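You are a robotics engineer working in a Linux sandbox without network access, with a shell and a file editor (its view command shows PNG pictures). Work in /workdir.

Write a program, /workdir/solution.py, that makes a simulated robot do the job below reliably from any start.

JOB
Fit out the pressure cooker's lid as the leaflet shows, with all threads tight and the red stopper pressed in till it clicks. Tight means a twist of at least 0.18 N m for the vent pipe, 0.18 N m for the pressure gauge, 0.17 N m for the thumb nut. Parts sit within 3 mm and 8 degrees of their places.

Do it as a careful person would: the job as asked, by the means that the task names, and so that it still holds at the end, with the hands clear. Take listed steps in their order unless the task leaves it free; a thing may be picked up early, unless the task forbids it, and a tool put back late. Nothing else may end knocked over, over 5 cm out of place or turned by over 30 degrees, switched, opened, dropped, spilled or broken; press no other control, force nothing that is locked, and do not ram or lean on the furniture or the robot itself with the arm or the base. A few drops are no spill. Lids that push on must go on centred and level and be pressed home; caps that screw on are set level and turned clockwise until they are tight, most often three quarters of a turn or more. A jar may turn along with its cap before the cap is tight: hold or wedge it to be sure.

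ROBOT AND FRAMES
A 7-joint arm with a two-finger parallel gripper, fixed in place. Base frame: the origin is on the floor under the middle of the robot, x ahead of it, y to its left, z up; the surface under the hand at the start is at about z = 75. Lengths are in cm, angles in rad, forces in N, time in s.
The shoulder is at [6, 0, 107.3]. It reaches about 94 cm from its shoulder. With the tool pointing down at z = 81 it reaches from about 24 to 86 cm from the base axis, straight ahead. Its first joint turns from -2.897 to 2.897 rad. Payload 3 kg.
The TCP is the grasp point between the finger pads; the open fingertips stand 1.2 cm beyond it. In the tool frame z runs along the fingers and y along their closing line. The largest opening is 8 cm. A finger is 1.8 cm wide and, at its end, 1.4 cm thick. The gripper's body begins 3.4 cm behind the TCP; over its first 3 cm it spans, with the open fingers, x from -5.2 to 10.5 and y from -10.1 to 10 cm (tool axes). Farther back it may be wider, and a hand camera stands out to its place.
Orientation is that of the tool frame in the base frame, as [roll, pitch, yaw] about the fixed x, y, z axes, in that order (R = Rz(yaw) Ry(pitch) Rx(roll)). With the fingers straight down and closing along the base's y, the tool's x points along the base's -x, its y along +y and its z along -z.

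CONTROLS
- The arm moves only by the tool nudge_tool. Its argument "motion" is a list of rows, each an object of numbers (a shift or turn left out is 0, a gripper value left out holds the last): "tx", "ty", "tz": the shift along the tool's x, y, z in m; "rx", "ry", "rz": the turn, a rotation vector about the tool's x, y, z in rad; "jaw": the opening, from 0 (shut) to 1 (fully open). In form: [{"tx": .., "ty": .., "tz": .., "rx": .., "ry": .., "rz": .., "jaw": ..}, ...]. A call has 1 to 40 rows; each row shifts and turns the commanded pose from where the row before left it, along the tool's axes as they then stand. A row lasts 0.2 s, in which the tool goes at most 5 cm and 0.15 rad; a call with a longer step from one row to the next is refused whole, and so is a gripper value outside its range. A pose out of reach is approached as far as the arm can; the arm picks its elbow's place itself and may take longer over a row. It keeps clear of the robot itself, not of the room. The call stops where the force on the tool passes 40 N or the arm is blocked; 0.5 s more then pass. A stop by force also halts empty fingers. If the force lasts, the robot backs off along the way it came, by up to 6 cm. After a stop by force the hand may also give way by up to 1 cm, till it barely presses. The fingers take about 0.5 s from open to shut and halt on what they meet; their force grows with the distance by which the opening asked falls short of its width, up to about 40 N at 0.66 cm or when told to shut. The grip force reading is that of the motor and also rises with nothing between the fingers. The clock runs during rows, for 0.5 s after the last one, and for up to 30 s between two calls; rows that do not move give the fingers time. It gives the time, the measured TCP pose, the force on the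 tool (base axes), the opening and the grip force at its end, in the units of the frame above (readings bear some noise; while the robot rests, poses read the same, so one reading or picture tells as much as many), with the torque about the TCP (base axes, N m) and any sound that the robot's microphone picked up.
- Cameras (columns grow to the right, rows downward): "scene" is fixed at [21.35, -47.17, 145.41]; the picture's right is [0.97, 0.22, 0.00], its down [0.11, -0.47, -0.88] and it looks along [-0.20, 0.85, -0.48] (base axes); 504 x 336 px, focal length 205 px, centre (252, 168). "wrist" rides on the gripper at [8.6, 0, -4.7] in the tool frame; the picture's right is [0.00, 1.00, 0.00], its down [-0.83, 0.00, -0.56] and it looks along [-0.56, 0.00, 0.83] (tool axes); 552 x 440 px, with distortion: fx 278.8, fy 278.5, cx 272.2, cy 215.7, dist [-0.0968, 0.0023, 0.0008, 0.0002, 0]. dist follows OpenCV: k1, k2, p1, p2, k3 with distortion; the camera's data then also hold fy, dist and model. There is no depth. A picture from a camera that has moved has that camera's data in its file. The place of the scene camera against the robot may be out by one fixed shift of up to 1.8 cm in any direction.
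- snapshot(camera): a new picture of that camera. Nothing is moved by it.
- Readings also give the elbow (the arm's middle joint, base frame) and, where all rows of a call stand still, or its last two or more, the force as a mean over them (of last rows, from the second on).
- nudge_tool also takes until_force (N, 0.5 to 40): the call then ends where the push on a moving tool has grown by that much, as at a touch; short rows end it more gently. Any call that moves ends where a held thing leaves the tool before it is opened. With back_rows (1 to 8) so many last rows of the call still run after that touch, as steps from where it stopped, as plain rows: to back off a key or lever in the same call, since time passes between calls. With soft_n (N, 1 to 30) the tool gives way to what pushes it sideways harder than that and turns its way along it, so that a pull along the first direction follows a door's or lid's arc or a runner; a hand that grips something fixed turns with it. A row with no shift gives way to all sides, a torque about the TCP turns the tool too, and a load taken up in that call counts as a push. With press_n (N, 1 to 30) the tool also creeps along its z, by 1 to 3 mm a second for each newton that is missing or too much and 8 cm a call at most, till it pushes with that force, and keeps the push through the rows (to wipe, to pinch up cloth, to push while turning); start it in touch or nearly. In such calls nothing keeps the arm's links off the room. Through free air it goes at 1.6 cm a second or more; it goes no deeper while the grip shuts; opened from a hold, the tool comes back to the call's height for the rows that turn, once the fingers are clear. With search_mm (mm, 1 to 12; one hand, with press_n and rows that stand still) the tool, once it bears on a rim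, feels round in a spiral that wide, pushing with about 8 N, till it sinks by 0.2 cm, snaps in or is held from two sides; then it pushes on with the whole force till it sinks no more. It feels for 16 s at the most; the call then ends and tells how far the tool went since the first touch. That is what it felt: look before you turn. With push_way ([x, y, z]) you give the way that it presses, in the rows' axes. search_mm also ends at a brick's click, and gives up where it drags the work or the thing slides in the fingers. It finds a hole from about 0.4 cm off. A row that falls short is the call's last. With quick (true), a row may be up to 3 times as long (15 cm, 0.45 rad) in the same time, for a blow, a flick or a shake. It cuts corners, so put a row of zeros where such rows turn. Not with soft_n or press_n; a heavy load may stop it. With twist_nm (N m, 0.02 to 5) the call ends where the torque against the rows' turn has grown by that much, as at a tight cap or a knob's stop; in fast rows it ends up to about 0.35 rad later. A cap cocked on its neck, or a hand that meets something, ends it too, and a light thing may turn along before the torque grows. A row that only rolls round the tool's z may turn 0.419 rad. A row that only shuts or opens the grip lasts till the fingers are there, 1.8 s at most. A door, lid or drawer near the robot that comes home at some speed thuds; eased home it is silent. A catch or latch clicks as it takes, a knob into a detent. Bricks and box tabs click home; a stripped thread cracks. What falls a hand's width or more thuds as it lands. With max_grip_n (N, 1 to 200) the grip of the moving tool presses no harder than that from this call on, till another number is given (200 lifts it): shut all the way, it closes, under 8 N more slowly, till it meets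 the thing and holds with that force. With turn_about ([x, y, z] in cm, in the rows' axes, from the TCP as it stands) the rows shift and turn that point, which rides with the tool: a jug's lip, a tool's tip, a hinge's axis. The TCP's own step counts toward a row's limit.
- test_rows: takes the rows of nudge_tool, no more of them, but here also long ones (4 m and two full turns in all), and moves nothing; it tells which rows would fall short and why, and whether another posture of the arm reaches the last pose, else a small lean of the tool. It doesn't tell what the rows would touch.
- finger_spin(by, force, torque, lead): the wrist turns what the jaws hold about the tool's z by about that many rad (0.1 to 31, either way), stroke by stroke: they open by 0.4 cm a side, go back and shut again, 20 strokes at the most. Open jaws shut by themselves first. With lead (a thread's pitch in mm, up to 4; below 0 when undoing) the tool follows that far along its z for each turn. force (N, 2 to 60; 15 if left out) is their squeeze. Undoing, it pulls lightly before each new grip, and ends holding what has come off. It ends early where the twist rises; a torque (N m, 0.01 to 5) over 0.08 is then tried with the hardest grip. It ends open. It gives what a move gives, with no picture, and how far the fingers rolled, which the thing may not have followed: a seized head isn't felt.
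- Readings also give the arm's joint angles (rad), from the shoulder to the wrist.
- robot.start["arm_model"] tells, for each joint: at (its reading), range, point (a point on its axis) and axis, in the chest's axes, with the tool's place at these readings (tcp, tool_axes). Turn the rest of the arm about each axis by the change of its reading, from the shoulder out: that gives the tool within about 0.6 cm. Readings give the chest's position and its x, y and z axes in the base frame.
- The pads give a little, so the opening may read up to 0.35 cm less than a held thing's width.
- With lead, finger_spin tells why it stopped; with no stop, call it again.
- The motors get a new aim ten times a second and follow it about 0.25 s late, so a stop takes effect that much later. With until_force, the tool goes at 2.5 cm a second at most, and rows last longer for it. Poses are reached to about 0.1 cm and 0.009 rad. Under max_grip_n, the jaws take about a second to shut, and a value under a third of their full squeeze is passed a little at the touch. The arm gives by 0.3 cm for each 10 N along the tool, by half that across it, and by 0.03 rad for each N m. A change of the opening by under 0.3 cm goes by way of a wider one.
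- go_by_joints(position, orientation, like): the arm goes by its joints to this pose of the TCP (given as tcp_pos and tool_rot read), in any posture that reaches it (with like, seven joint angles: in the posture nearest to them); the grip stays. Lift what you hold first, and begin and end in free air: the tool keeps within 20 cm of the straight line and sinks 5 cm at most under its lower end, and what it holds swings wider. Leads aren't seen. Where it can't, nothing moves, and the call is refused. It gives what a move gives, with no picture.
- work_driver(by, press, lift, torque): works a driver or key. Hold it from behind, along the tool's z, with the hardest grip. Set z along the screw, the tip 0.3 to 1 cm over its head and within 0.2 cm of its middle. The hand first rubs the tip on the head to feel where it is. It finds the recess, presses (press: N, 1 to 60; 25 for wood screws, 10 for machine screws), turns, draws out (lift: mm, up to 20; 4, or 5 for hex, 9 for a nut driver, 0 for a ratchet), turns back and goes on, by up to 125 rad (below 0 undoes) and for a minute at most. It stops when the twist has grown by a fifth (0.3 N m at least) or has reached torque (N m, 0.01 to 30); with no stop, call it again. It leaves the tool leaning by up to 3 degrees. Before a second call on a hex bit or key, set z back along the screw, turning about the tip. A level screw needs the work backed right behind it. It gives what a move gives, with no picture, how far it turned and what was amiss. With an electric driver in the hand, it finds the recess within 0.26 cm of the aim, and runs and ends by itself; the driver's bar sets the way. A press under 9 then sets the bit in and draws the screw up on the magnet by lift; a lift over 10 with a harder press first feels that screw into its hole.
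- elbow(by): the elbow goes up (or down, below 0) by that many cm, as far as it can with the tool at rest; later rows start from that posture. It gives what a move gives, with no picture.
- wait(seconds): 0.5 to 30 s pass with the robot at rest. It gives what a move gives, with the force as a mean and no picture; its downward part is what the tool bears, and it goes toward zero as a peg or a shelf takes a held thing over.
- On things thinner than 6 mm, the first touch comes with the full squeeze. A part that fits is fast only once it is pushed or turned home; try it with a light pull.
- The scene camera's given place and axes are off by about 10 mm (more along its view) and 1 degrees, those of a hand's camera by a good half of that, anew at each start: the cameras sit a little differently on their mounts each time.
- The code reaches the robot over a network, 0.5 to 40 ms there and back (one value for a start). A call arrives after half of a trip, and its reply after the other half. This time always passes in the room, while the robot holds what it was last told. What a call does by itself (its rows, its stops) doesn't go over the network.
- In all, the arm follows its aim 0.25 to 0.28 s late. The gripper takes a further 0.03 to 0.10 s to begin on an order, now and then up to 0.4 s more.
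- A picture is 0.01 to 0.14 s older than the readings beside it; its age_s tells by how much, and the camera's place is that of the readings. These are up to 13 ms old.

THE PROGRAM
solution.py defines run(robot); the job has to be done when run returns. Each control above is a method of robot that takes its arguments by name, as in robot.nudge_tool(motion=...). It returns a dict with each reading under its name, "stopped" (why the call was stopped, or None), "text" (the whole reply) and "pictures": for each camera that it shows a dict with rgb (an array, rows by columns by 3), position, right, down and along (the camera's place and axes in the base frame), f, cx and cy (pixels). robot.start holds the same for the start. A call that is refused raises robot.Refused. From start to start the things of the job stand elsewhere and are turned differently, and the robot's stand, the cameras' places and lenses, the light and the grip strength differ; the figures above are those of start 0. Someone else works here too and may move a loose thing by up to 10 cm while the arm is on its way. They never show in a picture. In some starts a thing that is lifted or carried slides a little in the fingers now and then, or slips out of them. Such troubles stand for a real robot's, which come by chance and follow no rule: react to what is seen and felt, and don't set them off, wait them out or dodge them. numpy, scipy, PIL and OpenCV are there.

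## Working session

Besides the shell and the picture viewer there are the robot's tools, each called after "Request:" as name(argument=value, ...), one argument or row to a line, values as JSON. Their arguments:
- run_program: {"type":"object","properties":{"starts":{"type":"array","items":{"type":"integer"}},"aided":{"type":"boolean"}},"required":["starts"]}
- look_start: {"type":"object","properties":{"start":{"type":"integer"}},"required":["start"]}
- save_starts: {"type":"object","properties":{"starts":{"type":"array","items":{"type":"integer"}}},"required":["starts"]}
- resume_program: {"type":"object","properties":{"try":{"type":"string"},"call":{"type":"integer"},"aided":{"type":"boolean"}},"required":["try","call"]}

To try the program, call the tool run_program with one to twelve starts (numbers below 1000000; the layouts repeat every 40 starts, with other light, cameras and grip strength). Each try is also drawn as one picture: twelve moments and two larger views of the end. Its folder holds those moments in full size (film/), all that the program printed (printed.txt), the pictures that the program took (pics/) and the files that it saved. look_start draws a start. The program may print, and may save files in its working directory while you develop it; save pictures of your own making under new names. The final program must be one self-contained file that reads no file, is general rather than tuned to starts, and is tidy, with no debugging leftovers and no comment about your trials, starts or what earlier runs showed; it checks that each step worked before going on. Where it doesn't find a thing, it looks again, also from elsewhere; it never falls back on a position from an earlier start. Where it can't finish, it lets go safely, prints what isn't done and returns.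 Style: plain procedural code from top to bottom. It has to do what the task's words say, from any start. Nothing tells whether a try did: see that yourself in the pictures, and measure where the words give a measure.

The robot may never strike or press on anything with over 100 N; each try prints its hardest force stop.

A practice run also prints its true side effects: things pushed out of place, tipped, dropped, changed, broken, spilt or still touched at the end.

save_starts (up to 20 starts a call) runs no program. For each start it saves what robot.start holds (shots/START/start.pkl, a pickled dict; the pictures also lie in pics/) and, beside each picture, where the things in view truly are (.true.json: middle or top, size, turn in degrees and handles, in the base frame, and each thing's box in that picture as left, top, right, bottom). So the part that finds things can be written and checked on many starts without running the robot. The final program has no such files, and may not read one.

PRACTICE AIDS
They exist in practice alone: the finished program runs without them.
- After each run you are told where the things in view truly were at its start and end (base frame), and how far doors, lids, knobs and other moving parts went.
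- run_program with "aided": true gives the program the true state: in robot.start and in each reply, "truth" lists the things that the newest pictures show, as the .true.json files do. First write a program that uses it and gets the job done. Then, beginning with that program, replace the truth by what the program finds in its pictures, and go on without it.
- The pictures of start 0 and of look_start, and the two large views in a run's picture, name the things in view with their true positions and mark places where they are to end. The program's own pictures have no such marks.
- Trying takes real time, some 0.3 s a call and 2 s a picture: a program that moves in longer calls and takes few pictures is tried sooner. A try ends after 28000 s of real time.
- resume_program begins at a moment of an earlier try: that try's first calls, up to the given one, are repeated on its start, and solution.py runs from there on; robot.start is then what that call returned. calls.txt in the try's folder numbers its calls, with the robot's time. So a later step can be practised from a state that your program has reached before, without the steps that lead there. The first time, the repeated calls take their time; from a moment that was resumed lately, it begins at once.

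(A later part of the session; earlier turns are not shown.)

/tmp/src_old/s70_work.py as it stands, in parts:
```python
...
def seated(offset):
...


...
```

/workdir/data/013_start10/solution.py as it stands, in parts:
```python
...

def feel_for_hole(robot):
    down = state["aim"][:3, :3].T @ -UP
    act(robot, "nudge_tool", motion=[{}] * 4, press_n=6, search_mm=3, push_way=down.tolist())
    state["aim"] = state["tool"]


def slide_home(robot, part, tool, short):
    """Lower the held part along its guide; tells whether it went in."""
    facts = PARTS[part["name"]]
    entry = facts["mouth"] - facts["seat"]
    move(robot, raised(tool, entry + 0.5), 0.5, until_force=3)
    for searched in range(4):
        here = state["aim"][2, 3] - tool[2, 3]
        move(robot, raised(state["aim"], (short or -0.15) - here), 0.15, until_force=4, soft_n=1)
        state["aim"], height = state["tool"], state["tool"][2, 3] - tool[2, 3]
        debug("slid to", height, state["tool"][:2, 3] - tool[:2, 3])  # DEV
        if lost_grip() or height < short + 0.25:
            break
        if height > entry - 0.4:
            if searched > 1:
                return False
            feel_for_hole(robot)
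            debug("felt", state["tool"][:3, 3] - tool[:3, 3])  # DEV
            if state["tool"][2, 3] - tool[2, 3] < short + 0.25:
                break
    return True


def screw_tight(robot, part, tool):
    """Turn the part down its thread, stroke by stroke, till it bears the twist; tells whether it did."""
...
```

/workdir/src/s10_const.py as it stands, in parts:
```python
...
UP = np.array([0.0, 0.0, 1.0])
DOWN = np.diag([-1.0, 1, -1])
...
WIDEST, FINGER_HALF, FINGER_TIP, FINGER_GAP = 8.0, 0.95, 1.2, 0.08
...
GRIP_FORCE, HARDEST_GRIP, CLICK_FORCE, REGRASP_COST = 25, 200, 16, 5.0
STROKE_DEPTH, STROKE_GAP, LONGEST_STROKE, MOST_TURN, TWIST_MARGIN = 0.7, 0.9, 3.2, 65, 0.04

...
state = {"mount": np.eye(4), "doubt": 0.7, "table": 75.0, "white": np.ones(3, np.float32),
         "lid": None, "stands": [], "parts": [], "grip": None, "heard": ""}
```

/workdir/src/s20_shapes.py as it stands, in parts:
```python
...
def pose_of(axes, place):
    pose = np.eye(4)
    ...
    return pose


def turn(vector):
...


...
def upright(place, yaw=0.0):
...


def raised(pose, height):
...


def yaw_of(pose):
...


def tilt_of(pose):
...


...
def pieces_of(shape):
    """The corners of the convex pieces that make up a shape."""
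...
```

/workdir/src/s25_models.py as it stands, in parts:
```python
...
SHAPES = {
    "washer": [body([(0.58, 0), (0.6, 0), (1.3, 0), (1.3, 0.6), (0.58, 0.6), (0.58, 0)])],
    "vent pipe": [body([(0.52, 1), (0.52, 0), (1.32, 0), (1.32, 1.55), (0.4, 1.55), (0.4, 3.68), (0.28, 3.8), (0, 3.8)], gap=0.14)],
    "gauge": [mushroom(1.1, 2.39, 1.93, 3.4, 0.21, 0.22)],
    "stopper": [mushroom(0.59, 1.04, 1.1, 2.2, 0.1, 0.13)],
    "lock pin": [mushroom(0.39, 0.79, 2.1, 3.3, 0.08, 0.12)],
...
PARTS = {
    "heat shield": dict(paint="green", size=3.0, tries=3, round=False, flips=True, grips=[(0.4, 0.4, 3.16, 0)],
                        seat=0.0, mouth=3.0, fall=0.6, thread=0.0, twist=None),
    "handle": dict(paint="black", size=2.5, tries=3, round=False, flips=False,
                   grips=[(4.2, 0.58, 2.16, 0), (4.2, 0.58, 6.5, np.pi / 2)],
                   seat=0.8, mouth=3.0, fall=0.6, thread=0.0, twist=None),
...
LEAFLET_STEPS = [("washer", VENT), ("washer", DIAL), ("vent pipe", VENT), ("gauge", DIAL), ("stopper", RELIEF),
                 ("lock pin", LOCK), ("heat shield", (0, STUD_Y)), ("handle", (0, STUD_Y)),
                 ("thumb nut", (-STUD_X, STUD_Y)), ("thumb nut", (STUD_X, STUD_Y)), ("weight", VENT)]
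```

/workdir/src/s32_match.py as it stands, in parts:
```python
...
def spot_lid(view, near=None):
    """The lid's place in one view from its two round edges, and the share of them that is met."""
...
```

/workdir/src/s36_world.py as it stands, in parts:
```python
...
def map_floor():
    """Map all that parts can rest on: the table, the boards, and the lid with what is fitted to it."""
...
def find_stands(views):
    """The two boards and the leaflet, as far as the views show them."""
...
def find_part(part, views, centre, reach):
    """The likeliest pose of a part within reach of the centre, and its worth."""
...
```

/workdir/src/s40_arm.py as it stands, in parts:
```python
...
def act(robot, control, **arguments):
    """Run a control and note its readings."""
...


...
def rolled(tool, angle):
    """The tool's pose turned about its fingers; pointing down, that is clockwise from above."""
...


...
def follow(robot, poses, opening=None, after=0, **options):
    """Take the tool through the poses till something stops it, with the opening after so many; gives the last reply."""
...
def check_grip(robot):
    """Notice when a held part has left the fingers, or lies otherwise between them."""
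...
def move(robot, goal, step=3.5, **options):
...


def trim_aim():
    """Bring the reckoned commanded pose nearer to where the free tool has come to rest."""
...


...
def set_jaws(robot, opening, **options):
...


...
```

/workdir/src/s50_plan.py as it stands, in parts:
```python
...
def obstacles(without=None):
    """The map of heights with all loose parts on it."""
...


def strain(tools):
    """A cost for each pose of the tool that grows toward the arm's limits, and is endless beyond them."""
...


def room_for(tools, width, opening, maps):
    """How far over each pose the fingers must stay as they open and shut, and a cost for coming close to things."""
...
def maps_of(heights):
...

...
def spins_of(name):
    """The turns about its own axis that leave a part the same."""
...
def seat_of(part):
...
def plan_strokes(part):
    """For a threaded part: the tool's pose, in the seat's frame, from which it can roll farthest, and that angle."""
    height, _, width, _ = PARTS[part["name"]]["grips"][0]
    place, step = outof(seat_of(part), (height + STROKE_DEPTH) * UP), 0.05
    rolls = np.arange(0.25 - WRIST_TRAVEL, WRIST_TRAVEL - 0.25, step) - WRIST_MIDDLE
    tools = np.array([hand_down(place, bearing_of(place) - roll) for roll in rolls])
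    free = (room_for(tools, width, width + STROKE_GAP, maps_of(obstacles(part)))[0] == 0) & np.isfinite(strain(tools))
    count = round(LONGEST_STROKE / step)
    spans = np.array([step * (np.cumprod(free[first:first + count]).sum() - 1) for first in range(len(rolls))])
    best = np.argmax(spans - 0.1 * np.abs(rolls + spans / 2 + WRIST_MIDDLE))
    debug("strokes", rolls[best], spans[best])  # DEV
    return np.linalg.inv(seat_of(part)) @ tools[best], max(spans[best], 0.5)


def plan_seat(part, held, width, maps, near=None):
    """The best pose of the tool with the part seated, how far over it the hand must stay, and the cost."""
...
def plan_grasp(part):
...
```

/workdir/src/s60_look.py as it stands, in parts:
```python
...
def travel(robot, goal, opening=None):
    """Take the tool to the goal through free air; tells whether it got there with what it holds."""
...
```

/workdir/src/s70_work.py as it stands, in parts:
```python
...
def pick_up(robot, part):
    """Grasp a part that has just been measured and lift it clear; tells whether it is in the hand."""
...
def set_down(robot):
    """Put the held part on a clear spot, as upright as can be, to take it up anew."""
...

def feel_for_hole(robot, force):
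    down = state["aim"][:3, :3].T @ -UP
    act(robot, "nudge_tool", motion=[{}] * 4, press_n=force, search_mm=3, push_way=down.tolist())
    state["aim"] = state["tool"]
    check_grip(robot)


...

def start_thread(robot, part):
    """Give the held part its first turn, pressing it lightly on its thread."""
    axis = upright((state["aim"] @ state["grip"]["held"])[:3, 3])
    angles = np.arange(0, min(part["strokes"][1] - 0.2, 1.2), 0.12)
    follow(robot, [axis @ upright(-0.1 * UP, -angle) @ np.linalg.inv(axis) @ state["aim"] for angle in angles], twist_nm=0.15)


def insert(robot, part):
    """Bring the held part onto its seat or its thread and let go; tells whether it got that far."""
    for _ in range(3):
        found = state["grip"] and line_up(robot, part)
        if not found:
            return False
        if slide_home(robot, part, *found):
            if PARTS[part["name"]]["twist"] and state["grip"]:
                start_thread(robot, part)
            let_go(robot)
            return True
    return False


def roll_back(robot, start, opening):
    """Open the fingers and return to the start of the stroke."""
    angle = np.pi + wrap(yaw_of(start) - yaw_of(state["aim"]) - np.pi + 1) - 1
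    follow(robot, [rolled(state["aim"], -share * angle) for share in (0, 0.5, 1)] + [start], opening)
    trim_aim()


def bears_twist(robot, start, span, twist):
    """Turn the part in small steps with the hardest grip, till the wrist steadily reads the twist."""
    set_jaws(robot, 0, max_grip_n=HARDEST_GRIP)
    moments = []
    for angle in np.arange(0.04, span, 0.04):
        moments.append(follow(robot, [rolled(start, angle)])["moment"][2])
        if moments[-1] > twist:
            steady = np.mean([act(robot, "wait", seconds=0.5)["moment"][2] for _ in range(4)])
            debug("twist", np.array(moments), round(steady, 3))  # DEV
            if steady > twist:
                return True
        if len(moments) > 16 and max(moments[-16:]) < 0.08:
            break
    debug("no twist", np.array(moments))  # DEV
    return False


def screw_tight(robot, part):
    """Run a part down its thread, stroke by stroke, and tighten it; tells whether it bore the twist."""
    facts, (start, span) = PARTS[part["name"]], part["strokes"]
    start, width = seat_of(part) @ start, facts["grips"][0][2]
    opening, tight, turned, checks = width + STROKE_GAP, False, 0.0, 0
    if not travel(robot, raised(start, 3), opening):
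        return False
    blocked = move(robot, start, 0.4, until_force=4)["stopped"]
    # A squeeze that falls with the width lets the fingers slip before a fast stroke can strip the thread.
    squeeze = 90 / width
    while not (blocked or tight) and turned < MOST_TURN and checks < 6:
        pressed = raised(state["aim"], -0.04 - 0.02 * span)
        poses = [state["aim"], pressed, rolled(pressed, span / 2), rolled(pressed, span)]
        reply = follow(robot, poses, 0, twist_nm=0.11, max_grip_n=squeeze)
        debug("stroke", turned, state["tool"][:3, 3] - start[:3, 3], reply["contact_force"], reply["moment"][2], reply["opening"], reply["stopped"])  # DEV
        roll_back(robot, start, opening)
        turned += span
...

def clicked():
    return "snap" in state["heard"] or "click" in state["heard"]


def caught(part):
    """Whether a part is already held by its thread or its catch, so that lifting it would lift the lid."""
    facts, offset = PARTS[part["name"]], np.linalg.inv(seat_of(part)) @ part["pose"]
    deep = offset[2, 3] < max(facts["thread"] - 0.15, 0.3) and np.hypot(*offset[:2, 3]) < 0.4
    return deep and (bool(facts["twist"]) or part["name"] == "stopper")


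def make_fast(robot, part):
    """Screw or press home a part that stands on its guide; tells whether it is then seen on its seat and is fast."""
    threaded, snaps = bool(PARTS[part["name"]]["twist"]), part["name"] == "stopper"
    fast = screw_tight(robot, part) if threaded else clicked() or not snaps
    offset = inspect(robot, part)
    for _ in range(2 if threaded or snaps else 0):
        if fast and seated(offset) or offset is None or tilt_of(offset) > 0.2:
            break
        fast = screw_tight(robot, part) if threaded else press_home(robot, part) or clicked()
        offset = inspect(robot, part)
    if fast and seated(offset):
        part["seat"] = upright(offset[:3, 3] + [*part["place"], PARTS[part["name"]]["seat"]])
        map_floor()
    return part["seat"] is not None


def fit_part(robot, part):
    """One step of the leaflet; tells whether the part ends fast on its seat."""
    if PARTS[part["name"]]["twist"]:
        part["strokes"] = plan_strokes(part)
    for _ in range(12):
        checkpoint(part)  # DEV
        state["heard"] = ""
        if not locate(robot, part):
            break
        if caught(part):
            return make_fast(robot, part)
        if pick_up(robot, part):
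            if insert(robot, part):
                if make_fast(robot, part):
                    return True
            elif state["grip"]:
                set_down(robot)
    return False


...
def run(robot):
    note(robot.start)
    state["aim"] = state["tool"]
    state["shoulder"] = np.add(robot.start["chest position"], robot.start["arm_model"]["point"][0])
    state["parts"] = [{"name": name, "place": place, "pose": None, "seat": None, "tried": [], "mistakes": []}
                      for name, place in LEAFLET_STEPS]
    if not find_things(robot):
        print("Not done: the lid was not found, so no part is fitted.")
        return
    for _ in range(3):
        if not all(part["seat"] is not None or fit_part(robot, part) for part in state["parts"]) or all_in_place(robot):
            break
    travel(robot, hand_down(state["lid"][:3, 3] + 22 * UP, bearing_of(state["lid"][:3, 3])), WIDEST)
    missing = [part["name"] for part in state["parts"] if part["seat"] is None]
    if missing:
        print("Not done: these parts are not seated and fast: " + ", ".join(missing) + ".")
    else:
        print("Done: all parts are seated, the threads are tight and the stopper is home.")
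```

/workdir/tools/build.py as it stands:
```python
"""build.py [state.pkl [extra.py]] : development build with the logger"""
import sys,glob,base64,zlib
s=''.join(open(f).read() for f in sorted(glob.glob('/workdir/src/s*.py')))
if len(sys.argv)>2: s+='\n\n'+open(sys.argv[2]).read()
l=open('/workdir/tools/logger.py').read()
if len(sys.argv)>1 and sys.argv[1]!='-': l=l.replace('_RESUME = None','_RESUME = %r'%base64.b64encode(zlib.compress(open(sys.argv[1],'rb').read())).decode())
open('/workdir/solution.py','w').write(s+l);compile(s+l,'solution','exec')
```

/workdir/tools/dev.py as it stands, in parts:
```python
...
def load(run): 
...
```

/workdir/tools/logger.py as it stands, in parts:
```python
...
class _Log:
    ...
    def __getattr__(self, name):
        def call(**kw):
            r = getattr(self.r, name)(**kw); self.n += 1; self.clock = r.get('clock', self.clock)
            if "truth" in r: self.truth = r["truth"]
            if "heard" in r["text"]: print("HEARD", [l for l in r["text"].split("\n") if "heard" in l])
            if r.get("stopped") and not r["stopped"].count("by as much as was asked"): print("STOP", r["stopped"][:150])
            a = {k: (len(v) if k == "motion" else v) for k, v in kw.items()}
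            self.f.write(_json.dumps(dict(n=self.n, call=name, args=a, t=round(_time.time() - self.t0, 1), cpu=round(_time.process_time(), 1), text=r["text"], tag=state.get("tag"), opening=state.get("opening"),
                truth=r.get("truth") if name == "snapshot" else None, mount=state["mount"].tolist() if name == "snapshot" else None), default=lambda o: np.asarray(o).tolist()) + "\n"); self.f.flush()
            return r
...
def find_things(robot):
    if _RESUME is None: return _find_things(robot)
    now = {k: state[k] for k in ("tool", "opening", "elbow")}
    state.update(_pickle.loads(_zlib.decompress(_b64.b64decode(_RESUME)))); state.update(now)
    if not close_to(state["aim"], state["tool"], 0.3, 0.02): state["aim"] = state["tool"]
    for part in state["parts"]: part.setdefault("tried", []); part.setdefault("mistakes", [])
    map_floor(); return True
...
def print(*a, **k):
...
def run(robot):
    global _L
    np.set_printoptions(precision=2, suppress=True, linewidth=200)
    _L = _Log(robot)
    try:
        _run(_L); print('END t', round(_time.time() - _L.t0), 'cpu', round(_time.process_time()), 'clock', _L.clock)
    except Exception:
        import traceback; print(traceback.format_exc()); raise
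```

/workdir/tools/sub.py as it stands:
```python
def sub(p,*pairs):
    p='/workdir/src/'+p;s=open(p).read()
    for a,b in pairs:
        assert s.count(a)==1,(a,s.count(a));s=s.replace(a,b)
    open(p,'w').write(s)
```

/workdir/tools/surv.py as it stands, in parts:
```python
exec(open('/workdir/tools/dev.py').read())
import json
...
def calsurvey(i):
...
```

```bash
cd /workdir; python - <<'E'
exec(open('tools/sub.py').read())
p='/workdir/src/s70_work.py';s=open(p).read()
a=s.index('def feel_for_hole');b=s.index('def start_thread')
s=s[:a]+'''def feel_for_hole(robot):
    down = state["aim"][:3, :3].T @ -UP
    act(robot, "nudge_tool", motion=[{}] * 4, press_n=3, search_mm=3, push_way=down.tolist())
    state["aim"] = state["tool"]
    check_grip(robot)


def slide_home(robot, part, tool, short):
    """Lower the held part along its guide, down to its seat or its thread; tells whether it went in."""
    facts = PARTS[part["name"]]
    entry, lowest = facts["mouth"] - facts["seat"], max(short, facts["thread"])
    firm = CLICK_FORCE if part["name"] == "stopper" else 7
    move(robot, raised(tool, entry + 0.5), 0.5, until_force=3)
    for attempt, (step, force) in enumerate([(0.15, 4), (0.07, 7), (0.07, firm), (0.07, firm)]):
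        if state["grip"]:
            goal = raised(state["aim"], tool[2, 3] + (short or -0.03 * force) - state["aim"][2, 3])
            move(robot, goal, step, until_force=force, soft_n=1)
            state["aim"] = state["tool"]
        height = state["tool"][2, 3] - tool[2, 3]
        debug("slid to", height, state["tool"][:2, 3] - tool[:2, 3])  # DEV
        if height < lowest + 0.22 or not state["grip"]:
            break
        if height > entry - 0.4 and attempt in (1, 2):
            feel_for_hole(robot)
            debug("felt", state["tool"][:3, 3] - tool[:3, 3])  # DEV
    return bool(state["grip"]) and height < max(entry - 0.4, lowest + 0.22)


'''+s[b:]
a=s.index('def roll_back');b=s.index('def clicked')
s=s[:a]+'''def roll_back(robot, start, opening):
    """Open the fingers and return to the start of the stroke."""
    follow(robot, [state["aim"], rolled(state["aim"], yaw_of(state["aim"]) - yaw_of(start)), start], opening)
    trim_aim()


def twist_borne(robot, span, enough):
    """Turn the gripped part in small steps, till it bears enough twist over several of them; gives the most that it bore."""
    set_jaws(robot, 0, max_grip_n=HARDEST_GRIP)
    start, angle, twists, most = state["aim"], 0.0, [0.0] * 3, 0.0
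    while most < enough and angle < (span - 0.1 if most > 0.07 else 0.6):
        angle += 0.04 if max(twists[-2:]) > 0.1 else 0.1
        twists.append(follow(robot, [rolled(start, angle)])["moment"][2])
        most = max(most, min(np.mean(twists[-4:]), np.median(twists[-4:])))
    debug("twists", np.array(twists[3:]), most)  # DEV
    return most


def screw_tight(robot, part):
    """Run a part down its thread, stroke by stroke, and tighten it; tells whether it bore the twist."""
    facts, (start, span) = PARTS[part["name"]], part["strokes"]
    start, width, enough = seat_of(part) @ start, facts["grips"][0][2], facts["twist"] + TWIST_MARGIN
    opening, middle = width + STROKE_GAP, rolled(start, min(span / 2, 0.7))
    if not travel(robot, raised(middle, 3), opening):
        return False
    borne, turned, checks = 0.0, 0.0, 0
    if not move(robot, middle, 0.4, until_force=4)["stopped"]:
        roll_back(robot, start, opening)
        # The fingers slip on a narrow part before its thread can strip; a wide one is turned slowly and held lightly.
        rows = int(span / (0.4 if width < 3 else 0.15)) + 1
        while borne < enough and turned < MOST_TURN and checks < 10:
            pressed = raised(state["aim"], -0.04 - 0.02 * span)
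            poses = [state["aim"]] + [rolled(pressed, angle) for angle in np.linspace(0, span, rows + 1)]
            reply = follow(robot, poses, 0, twist_nm=0.13, max_grip_n=90 / width)
            debug("stroke", round(turned, 1), state["tool"][:3, 3] - start[:3, 3], reply["contact_force"], reply["moment"][2], reply["opening"], bool(reply["stopped"]))  # DEV
            roll_back(robot, start, opening)
            turned += span
            if abs(reply["opening"] + 0.1 - width) > 0.45:
                break
            if reply["stopped"]:
                borne, checks = max(borne, twist_borne(robot, min(span, 1.5), enough)), checks + 1
                roll_back(robot, start, opening)
    move(robot, raised(state["aim"], 3), 0.5, until_force=6)
    part["turned"] += turned
    return borne > facts["twist"]


def press_home(robot, part):
    """Press on the top of a part with the shut fingers; tells whether it bore more than the force of a click."""
    top = np.vstack(pieces_of(SHAPES[part["name"]]))[:, 2].max()
    tools = seat_of(part) @ spins_of(part["name"]) @ pose_of(DOWN, (top + FINGER_TIP) * UP)
    short, crowding = room_for(tools, 0, 0, maps_of(obstacles(part)))
    tool = tools[np.argmin(strain(tools) + 10 * short + crowding)]
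    if not travel(robot, raised(tool, part["pose"][2, 3] - seat_of(part)[2, 3] + 0.8), 0.01):
        return False
    stopped = move(robot, raised(tool, -1.2), 0.09, until_force=CLICK_FORCE + 8)["stopped"]
    debug("pressed", state["tool"][:3, 3] - tool[:3, 3], state["heard"])  # DEV
    move(robot, raised(state["aim"], 3), 1)
    return bool(stopped)


'''+s[b:]
open(p,'w').write(s)
sub('s70_work.py',('''    deep = offset[2, 3] < max(facts["thread"] - 0.15, 0.3) and np.hypot(*offset[:2, 3]) < 0.4
    return deep and (bool(facts["twist"]) or part["name"] == "stopper")
''','''    if np.hypot(*offset[:2, 3]) > 0.4 or tilt_of(offset) > 0.2:
        return False
    if facts["twist"]:
        return offset[2, 3] < facts["thread"] + (0.2 if part["turned"] < MOST_TURN else -0.2)
    return part["name"] == "stopper" and offset[2, 3] < 0.3
'''),
('''    axis = upright((state["aim"] @ state["grip"]["held"])[:3, 3])
    angles = np.arange(0, min(part["strokes"][1] - 0.2, 1.2), 0.12)
''','''    axis, part["turned"] = upright((state["aim"] @ state["grip"]["held"])[:3, 3]), 0.0
    angles = np.arange(0, min(part["strokes"][1] - 0.2, 1.2), 0.12)
'''),
('''        if caught(part):
            return make_fast(robot, part)
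        if pick_up(robot, part):''','''        if caught(part):
            if make_fast(robot, part) or part["turned"] > MOST_TURN:
                break
        elif pick_up(robot, part):'''),
('''                if make_fast(robot, part):
                    return True
            elif state["grip"]:
                set_down(robot)
    return False
''','''                if make_fast(robot, part):
                    break
            elif state["grip"]:
                set_down(robot)
    return part["seat"] is not None
'''),
('''        if fast and seated(offset) or offset is None or tilt_of(offset) > 0.2:
''','''        if fast and seated(offset) or offset is None or tilt_of(offset) > 0.2 or part["turned"] > MOST_TURN:
'''),
('"tried": [], "mistakes": []}','"tried": [], "mistakes": [], "turned": 0.0}'),
('''            if PARTS[part["name"]]["twist"] and state["grip"]:''','''            if PARTS[part["name"]]["twist"]:'''))
sub('s50_plan.py',('''    free = (room_for(tools, width, width + STROKE_GAP, maps_of(obstacles(part)))[0] == 0) & np.isfinite(strain(tools))
''','''    free = (room_for(tools, width, width + STROKE_GAP, maps_of(obstacles(part)))[0] == 0) & np.isfinite(strain(tools))
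    free &= np.roll(free, 3) & np.roll(free, -3)
'''))
sub('s10_const.py',('0.7, 0.9, 3.2, 65, 0.04','0.7, 0.9, 3.0, 60, 0.055'))
p='/workdir/tools/logger.py';s=open(p).read()
s=s.replace('part.setdefault("mistakes", [])','part.setdefault("mistakes", []); part.setdefault("turned", 0.0)')
s=s.replace('''not r["stopped"].count("by as much as was asked")''','''not any(w in r["stopped"] for w in ("by as much as was asked", "torque grew by the amount", "it sank and bears"))''')
open(p,'w').write(s)
E
cat > tools/t_mock.py <<'E'
"""kinematic mock: checks the logic of the strokes and the row limits"""
exec(open('/workdir/tools/dev.py').read())
class Mock:
    class Refused(Exception): pass
    def __init__(s,tool,width): s.T=tool.copy();s.o=8.;s.w=width;s.a=0;s.clock=0;s.n=0
    def rep(s,stop=None,m=0):
        return dict(tool_rot=Rotation.from_matrix(s.T[:3,:3]).as_euler('xyz').tolist(),tcp_pos=(s.T[:3,3]+np.random.randn(3)*.03).tolist(),opening=s.o,elbow=[6,0,130],text='',stopped=stop,moment=[0,0,m],contact_force=[0,0,0],clock=s.clock)
    def nudge_tool(s,motion,twist_nm=None,**k):
        assert 1<=len(motion)<=40;s.n+=1;m=0;s.clock+=.5
        for r in motion:
            t=np.array([r.get(q,0) for q in('tx','ty','tz')])*100;w=np.array([r.get(q,0) for q in('rx','ry','rz')])
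            pure=set(r)<={'rz','jaw'};assert np.linalg.norm(t)<=5 and np.linalg.norm(w)<=(.419 if pure else .15),r
            if 'jaw' in r: s.o=max(r['jaw']*8,s.w-.1);s.clock+=.6
            s.T=s.T@pose_of(turn(w),t);s.clock+=.2
            if s.o<s.w:
                s.a+=w[2];m=np.clip((s.a-36)*.25,0,.3);assert w[2]>-1e-3
                if twist_nm and m>twist_nm: return s.rep('torque',0)
        return s.rep(None,m)
    def wait(s,seconds): return s.rep()
    def elbow(s,by): return s.rep()
for f,k in (('0423',8),('0512',9),('0107',2),('0237',3)):
    state.update(pickle.load(open(f'/workdir/data/013_start10/state_{f}.pkl','rb')));state['heard']='';map_floor()
    p=state['parts'][k];p['turned']=0;p['strokes']=plan_strokes(p)
    print(np.degrees(yaw_of(p['strokes'][0])),np.degrees(p['strokes'][1]))
    R=Mock(state['aim'],PARTS[p['name']]['grips'][0][2]);_d=debug
    def debug(*a):
        if a[0]!='stroke':_d(*a)
    print(screw_tight(R,p),R.a,R.clock,R.n);debug=_d
    p['tried']=[];g=plan_grasp(p);print(g['direct'],plan_seat(p,g['held'],g['width'],maps_of(obstacles(p)))[1:],np.degrees(yaw_of(np.linalg.inv(seat_of(p))@plan_seat(p,g['held'],g['width'],maps_of(obstacles(p)))[0])))
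E
OMP_NUM_THREADS=1 python tools/t_mock.py
```

```text
strokes -1.97 1.4
40.12267338392608 80.21409131831525
twists [0.213 0.223 0.233 0.243] 0.23
True 36.97000000000007 137.2000000000003 64
True (np.float64(0.0), np.float64(0.2759738940608766)) 34.39309641853897
strokes -2.27 1.45
41.6335815809447 83.07888029396938
twists [0.178 0.188 0.198 0.208 0.218 0.228 0.238 0.248] 0.23
True 36.99250000000001 135.60000000000034 66
True (np.float64(0.0), np.float64(0.3643753541303064)) 35.90400464964839
strokes -2.27 2.95
53.70968759453134 169.02254956359286
twists [0.244 0.254 0.264 0.274] 0.26
True 37.09499999999995 96.60000000000048 36
True (np.float64(0.0), np.float64(0.22847404737747443)) 47.980110178234305
strokes -2.27 2.95
41.34479301639097 169.02254956359286
twists [0.17 0.18 0.19 0.2  0.21 0.22 0.23 0.24 0.25] 0.24
True 37.00000000000013 127.1000000000008 41
True (np.float64(0.0), np.float64(0.22841594390494344)) 35.61521581121711
```

```bash
cd /workdir; export OMP_NUM_THREADS=1 OPENBLAS_NUM_THREADS=1; cat tools/t_survey.py; free -m; python - <<'E'
p='/workdir/tools/logger.py';s=open(p).read()
s=s.replace("'clock', _L.clock)\n    except","'clock', _L.clock, 'rss', __import__('resource').getrusage(0).ru_maxrss // 1024, __import__('os').uname()[1])\n    except")
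open(p,'w').write(s)
E
cat > /tmp/a.py <<'E'
exec(open('/workdir/tools/surv.py').read())
import resource
def rss(t): print(t,resource.getrusage(0).ru_maxrss//1024)
V,T,lid=calsurvey(8);V=V[:18];rss('load')
spot_lid(V[0]);rss('spot')
state['parts']=[{"name": name, "place": place, "pose": None, "seat": None, "tried": [], "mistakes": [], "turned": 0.0} for name, place in LEAFLET_STEPS]
map_floor();state['stands']=find_stands(V[7:]);map_floor();rss('stands')
for p in state['parts']:
    p['pose'],w=find_part(p,V[1:],lid[:3,3],62)
rss('parts')
for p in state['parts']:
    if PARTS[p['name']]['twist']: p['strokes']=plan_strokes(p)
    plan_grasp(p)
rss('plan')
E
python /tmp/a.py; uname -n
```

```text
exec(open('/workdir/tools/surv.py').read())
INV={v:k for k,v in NAMES.items()};W={}
for i in STARTS[int(sys.argv[1])::2]:
    V,T,lid=calsurvey(i);t0=time.time();s=''
    state['stands']=find_stands(V[7:18])
    for st in state['stands']:
        t=tr(T,st['name'] if 'board' in st['name'] else 'cooker lid leaflet')[0];P=upright(t['centre'],np.radians(t['yaw']))
        e=into(P,st['pose'][:3,3])[:2]+([0,9.65] if st['name']=='leaflet' else 0);s+=f" {st['name'][:3]} {np.linalg.norm(e):.1f}/{np.degrees(wrap(yaw_of(st['pose'])-yaw_of(P))):.0f}"
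    state['parts']=[dict(name=n,pose=None,seat=None) for n in ('heat shield','handle','weight','stopper','washer','washer','gauge','lock pin','thumb nut','thumb nut','vent pipe')]
    map_floor();t1=time.time()
    for p in state['parts']:
        p['pose'],w=find_part(p,V[1:18],lid[:3,3],62);n=p['name']
        if p['pose'] is None: s+=f' |{n[:5]} NONE!!';continue
        t=min(tr(T,INV[n]),key=lambda t:np.linalg.norm(middle_of(n,p['pose'])-t['centre']));e=np.linalg.norm(middle_of(n,p['pose'])-t['centre']);dt=np.degrees(tilt_of(p['pose']))-t['tilt']
        s+=f" |{n[:5]} {w:.2f}"+(f' {e:.1f}/{dt:.0f}!!' if e>.35 or abs(dt)>8 else '')
    print(i,s,round(t1-t0),round(time.time()-t1),flush=True)
    W[i]=dict(stands=state['stands'],parts=state['parts'])
pickle.dump(W,open(f'/workdir/v/world{sys.argv[1]}.pkl','wb'))
               total        used        free      shared  buff/cache   available
Mem:            3984         311        3620          13         277        3673
Swap:              0           0           0
load 268
spot 272
stands 275
parts 343
strokes -2.27 2.95
strokes -2.27 2.95
strokes -2.27 2.95
strokes -2.27 2.95
plan 343
vm
```

```bash
cd /workdir; python tools/build.py
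```

```text
(no output)
```

Request:
run_program(
  starts=[5,8,20,30,34,9],
  aided=true,
)

```text
start 5: the program ran to its end; ended at 1423 s after 777 calls; force stops 0; side effects: none; picture: runs/016_start5/film.png
truly, at the start (base frame, cm): cooker lid middle [46.3, 40.8, 78.4], turned -44.0 degrees; fibre washer middle [16.3, 57.3, 77.0], turned -45.0 degrees; fibre washer middle [22.6, 50.9, 77.0], turned -45.0 degrees; valve weight middle [16.5, 70.0, 76.6], turned 42.0 degrees; lock pin middle [40.8, 81.2, 75.8], turned 127.0 degrees; heat shield middle [67.5, 17.3, 77.2], turned -45.0 degrees; lid handle middle [79.3, 18.0, 78.3], turned 153.0 degrees; vent pipe middle [9.8, 60.5, 77.3], turned 59.0 degrees; pressure gauge middle [43.4, 76.8, 76.7], turned -62.0 degrees; safety stopper middle [20.5, 42.9, 76.1], turned -157.0 degrees; thumb nut middle [71.0, 1.5, 75.7], turned -170.0 degrees; thumb nut middle [64.1, 29.3, 76.1], turned -17.0 degrees; valve board middle [27.2, 61.9, 76.5], turned -45.0 degrees
truly, at the end (base frame, cm): cooker lid middle [46.1, 40.7, 78.4], turned -45.0 degrees; fibre washer middle [45.7, 49.1, 79.5], turned -81.0 degrees; valve weight middle [45.8, 49.2, 83.3], turned 79.0 degrees; lock pin middle [44.6, 32.1, 80.5], turned 24.0 degrees; heat shield middle [45.3, 40.0, 79.2], turned -45.0 degrees; lid handle middle [45.4, 40.0, 82.1], turned 135.0 degrees; vent pipe middle [45.8, 49.2, 81.7], turned 173.0 degrees; pressure gauge middle [54.6, 40.4, 81.5], turned 17.0 degrees; safety stopper middle [37.5, 39.1, 80.0], turned -172.0 degrees; thumb nut middle [49.8, 35.6, 81.2], turned 24.0 degrees; thumb nut middle [41.0, 44.3, 81.2], turned 4.0 degrees; valve board middle [27.2, 61.9, 76.5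], turned -45.0 degrees; cooker lid leaflet middle [74.3, 63.5, 88.3], turned -60.0 degrees; handle board middle [69.6, 19.4, 76.5], turned -45.0 degrees
truly, parts that move: meal box front wall turns from 90 (shut) to 0 (open) degrees: 0 at the start, 0 to 0 on the way, 0 at the end

start 8: the program ran to its end; ended at 1613 s after 1116 calls; force stops 0; side effects: none; picture: runs/016_start8/film.png
truly, at the start (base frame, cm): cooker lid middle [62.0, -4.9, 78.4], turned -88.0 degrees; fibre washer middle [52.0, 29.0, 77.0], turned -90.0 degrees; fibre washer middle [52.0, 20.0, 77.0], turned -90.0 degrees; valve weight middle [59.4, 41.1, 76.5], turned 149.0 degrees; lock pin middle [54.2, 38.9, 76.6], turned 148.0 degrees; heat shield middle [61.6, -35.8, 77.2], turned -92.0 degrees; lid handle middle [70.9, -31.3, 78.3], turned 132.0 degrees; vent pipe middle [46.5, 15.5, 77.2], turned -102.0 degrees; pressure gauge middle [46.0, 30.8, 76.7], turned -166.0 degrees; safety stopper middle [64.7, 24.0, 76.9], turned -54.0 degrees; thumb nut middle [74.5, -44.0, 76.5], turned 56.0 degrees; thumb nut middle [49.6, -47.1, 76.1], turned 169.0 degrees; handle board middle [64.6, -35.9, 76.5], turned -92.0 degrees
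truly, at the end (base frame, cm): cooker lid middle [63.2, -5.6, 78.4], turned -90.0 degrees; fibre washer middle [69.0, 0.6, 79.5], turned -166.0 degrees; valve weight middle [69.0, 0.6, 83.3], turned 113.0 degrees; lock pin middle [56.1, -10.6, 80.5], turned 102.0 degrees; heat shield middle [62.1, -5.5, 79.2], turned -90.0 degrees; lid handle middle [62.2, -5.6, 82.1], turned 91.0 degrees; vent pipe middle [68.9, 0.7, 81.7], turned -1.0 degrees; pressure gauge middle [69.0, -11.7, 81.5], turned -158.0 degrees; safety stopper middle [55.9, -0.7, 80.0], turned -76.0 degrees; thumb nut middle [62.1, 0.6, 81.2], turned 142.0 degrees; thumb nut middle [62.2, -11.8, 81.2], turned 34.0 degrees; cooker lid leaflet middle [98.9, -4.9, 88.3], turned -107.0 degrees; valve board middle [63.2, 24.5, 76.5], turned -90.0 degrees; handle board middle [64.6, -36.0, 76.5], turned -92.0 degrees

start 20: the program ran to its end; ended at 1162 s after 647 calls; force stops 0; side effects: none; picture: runs/016_start20/film.png
truly, at the start (base frame, cm): cooker lid middle [52.0, 44.2, 78.4], turned -45.0 degrees; fibre washer middle [19.8, 60.8, 77.0], turned -45.0 degrees; fibre washer middle [26.2, 54.4, 77.0], turned -45.0 degrees; valve weight middle [17.7, 77.3, 76.5], turned -164.0 degrees; lock pin middle [30.3, 63.4, 77.4], turned 16.0 degrees; heat shield middle [69.8, 21.0, 77.2], turned -44.0 degrees; lid handle middle [77.8, 24.5, 78.3], turned 132.0 degrees; vent pipe middle [10.6, 58.3, 76.9], turned -52.0 degrees; pressure gauge middle [22.6, 48.5, 76.7], turned 98.0 degrees; safety stopper middle [17.7, 71.5, 76.1], turned 170.0 degrees; thumb nut middle [78.9, 41.6, 75.7], turned 157.0 degrees; thumb nut middle [48.2, 20.2, 75.7], turned -89.0 degrees
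truly, at the end (base frame, cm): cooker lid middle [51.9, 44.1, 78.4], turned -45.0 degrees; fibre washer middle [51.5, 52.5, 79.5], turned -69.0 degrees; valve weight middle [51.6, 52.6, 83.3], turned 160.0 degrees; lock pin middle [50.4, 35.5, 80.5], turned -19.0 degrees; heat shield middle [51.1, 43.5, 79.2], turned -45.0 degrees; lid handle middle [51.1, 43.5, 82.1], turned 135.0 degrees; vent pipe middle [51.6, 52.6, 81.7], turned 17.0 degrees; pressure gauge middle [60.3, 43.8, 81.5], turned 132.0 degrees; safety stopper middle [43.2, 42.5, 80.0], turned -58.0 degrees; thumb nut middle [46.8, 47.8, 81.2], turned -113.0 degrees; thumb nut middle [55.5, 39.0, 81.2], turned -8.0 degrees; cooker lid leaflet middle [65.8, 74.5, 88.3], turned -49.0 degrees; handle board middle [71.8, 23.2, 76.5], turned -44.0 degrees; valve board middle [30.8, 65.4, 76.5], turned -45.0 degrees

start 30: the program ran to its end; ended at 1148 s after 638 calls; force stops 0; side effects: none; picture: runs/016_start30/film.png
truly, at the start (base frame, cm): cooker lid middle [39.5, 40.3, 78.4], turned -48.0 degrees; fibre washer middle [9.2, 57.3, 77.0], turned -45.0 degrees; fibre washer middle [15.6, 50.9, 77.0], turned -45.0 degrees; valve weight middle [32.1, 73.8, 76.5], turned 79.0 degrees; lock pin middle [18.7, 75.3, 76.6], turned -20.0 degrees; heat shield middle [61.1, 19.3, 77.2], turned -43.0 degrees; lid handle middle [54.6, 2.7, 76.2], turned 136.0 degrees; vent pipe middle [40.4, 74.0, 76.9], turned -138.0 degrees; pressure gauge middle [21.1, 53.7, 77.5], turned -113.0 degrees; safety stopper middle [29.0, 67.2, 76.9], turned 75.0 degrees; thumb nut middle [70.7, 4.8, 75.7], turned 11.0 degrees; thumb nut middle [74.5, 26.7, 76.5], turned -49.0 degrees; valve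 board middle [20.1, 61.8, 76.5], turned -45.0 degrees
truly, at the end (base frame, cm): cooker lid middle [39.4, 40.2, 78.4], turned -48.0 degrees; fibre washer middle [39.5, 48.6, 79.5], turned -79.0 degrees; valve weight middle [39.4, 48.7, 83.3], turned 130.0 degrees; lock pin middle [37.5, 31.6, 80.5], turned -59.0 degrees; heat shield middle [38.7, 39.5, 79.2], turned -47.0 degrees; lid handle middle [38.6, 39.5, 82.1], turned 133.0 degrees; vent pipe middle [39.5, 48.7, 81.7], turned -175.0 degrees; pressure gauge middle [47.8, 39.5, 81.5], turned -78.0 degrees; safety stopper middle [30.7, 39.0, 80.0], turned 46.0 degrees; thumb nut middle [42.8, 34.9, 81.2], turned 108.0 degrees; thumb nut middle [34.5, 44.1, 81.2], turned 43.0 degrees; valve board middle [20.1, 61.8, 76.5], turned -45.0 degrees; cooker lid leaflet middle [66.5, 64.1, 88.3], turned -51.0 degrees; handle board middle [63.2, 21.5, 76.5], turned -43.0 degrees

start 34: the program ran to its end; ended at 1163 s after 628 calls; force stops 0; side effects: none; picture: runs/016_start34/film.png
truly, at the start (base frame, cm): cooker lid middle [55.2, 33.1, 78.4], turned -45.0 degrees; fibre washer middle [23.2, 51.0, 77.0], turned -40.0 degrees; fibre washer middle [30.1, 45.2, 77.0], turned -40.0 degrees; valve weight middle [18.8, 43.5, 76.5], turned 176.0 degrees; lock pin middle [41.9, 43.2, 76.7], turned -82.0 degrees; heat shield middle [74.6, 10.3, 77.2], turned -45.0 degrees; lid handle middle [82.2, 20.4, 78.3], turned 109.0 degrees; vent pipe middle [37.4, 21.0, 76.9], turned -136.0 degrees; pressure gauge middle [33.7, 59.0, 77.5], turned -66.0 degrees; safety stopper middle [23.3, 56.2, 76.9], turned 40.0 degrees; thumb nut middle [86.4, 27.4, 75.7], turned -157.0 degrees; thumb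 nut middle [57.1, 4.0, 75.7], turned -149.0 degrees; valve board middle [33.8, 56.4, 76.5], turned -40.0 degrees
truly, at the end (base frame, cm): cooker lid middle [55.0, 32.9, 78.4], turned -44.0 degrees; fibre washer middle [54.6, 41.4, 79.5], turned -68.0 degrees; valve weight middle [18.8, 43.5, 76.5], turned 176.0 degrees; lock pin middle [53.6, 24.3, 80.5], turned 147.0 degrees; heat shield middle [54.3, 32.2, 79.2], turned -44.0 degrees; lid handle middle [54.4, 32.3, 82.1], turned 136.0 degrees; vent pipe middle [54.7, 41.4, 81.7], turned -57.0 degrees; pressure gauge middle [63.5, 32.7, 81.5], turned -39.0 degrees; safety stopper middle [46.4, 31.3, 80.0], turned 1.0 degrees; thumb nut middle [86.4, 27.4, 75.7], turned -157.0 degrees; thumb nut middle [49.9, 36.5, 81.2], turned -76.0 degrees; handle board middle [76.7, 12.4, 76.5], turned -45.0 degrees; cooker lid leaflet middle [84.7, 54.8, 88.3], turned -62.0 degrees; valve board middle [33.8, 56.4, 76.5], turned -40.0 degrees

start 9: the program ran to its end; ended at 1236 s after 697 calls; force stops 1, the hardest at 40 N; side effects: none; picture: runs/016_start9/film.png
truly, at the start (base frame, cm): cooker lid middle [45.9, 43.7, 78.4], turned -43.0 degrees; fibre washer middle [12.6, 61.7, 77.0], turned -47.0 degrees; fibre washer middle [18.7, 55.2, 77.0], turned -47.0 degrees; valve weight middle [14.2, 67.1, 77.3], turned -138.0 degrees; lock pin middle [37.5, 69.4, 77.4], turned -70.0 degrees; heat shield middle [64.0, 20.9, 77.2], turned -45.0 degrees; lid handle middle [74.7, 21.8, 78.3], turned 158.0 degrees; vent pipe middle [20.1, 83.3, 76.1], turned -159.0 degrees; pressure gauge middle [26.0, 70.2, 77.5], turned -140.0 degrees; safety stopper middle [32.1, 62.1, 76.9], turned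 20.0 degrees; thumb nut middle [40.3, 20.9, 75.7], turned -133.0 degrees; thumb nut middle [74.4, 10.9, 75.7], turned 106.0 degrees; valve board middle [23.7, 66.0, 76.5], turned -47.0 degrees
truly, at the end (base frame, cm): cooker lid middle [46.0, 43.7, 78.4], turned -43.0 degrees; valve weight middle [45.5, 52.2, 83.3], turned -172.0 degrees; lock pin middle [44.8, 35.1, 80.5], turned -31.0 degrees; heat shield middle [45.4, 42.9, 79.2], turned -43.0 degrees; lid handle middle [45.4, 43.0, 82.1], turned 136.0 degrees; vent pipe middle [45.4, 52.2, 81.7], turned -157.0 degrees; pressure gauge middle [54.5, 43.8, 81.5], turned -169.0 degrees; safety stopper middle [37.5, 41.8, 80.0], turned 11.0 degrees; thumb nut middle [49.9, 38.8, 81.2], turned -54.0 degrees; thumb nut middle [40.8, 47.2, 81.2], turned -155.0 degrees; handle board middle [66.1, 23.0, 76.5], turned -45.0 degrees; cooker lid leaflet middle [64.4, 75.5, 88.3], turned -42.0 degrees; valve board middle [23.7, 66.0, 76.5], turned -47.0 degrees
```

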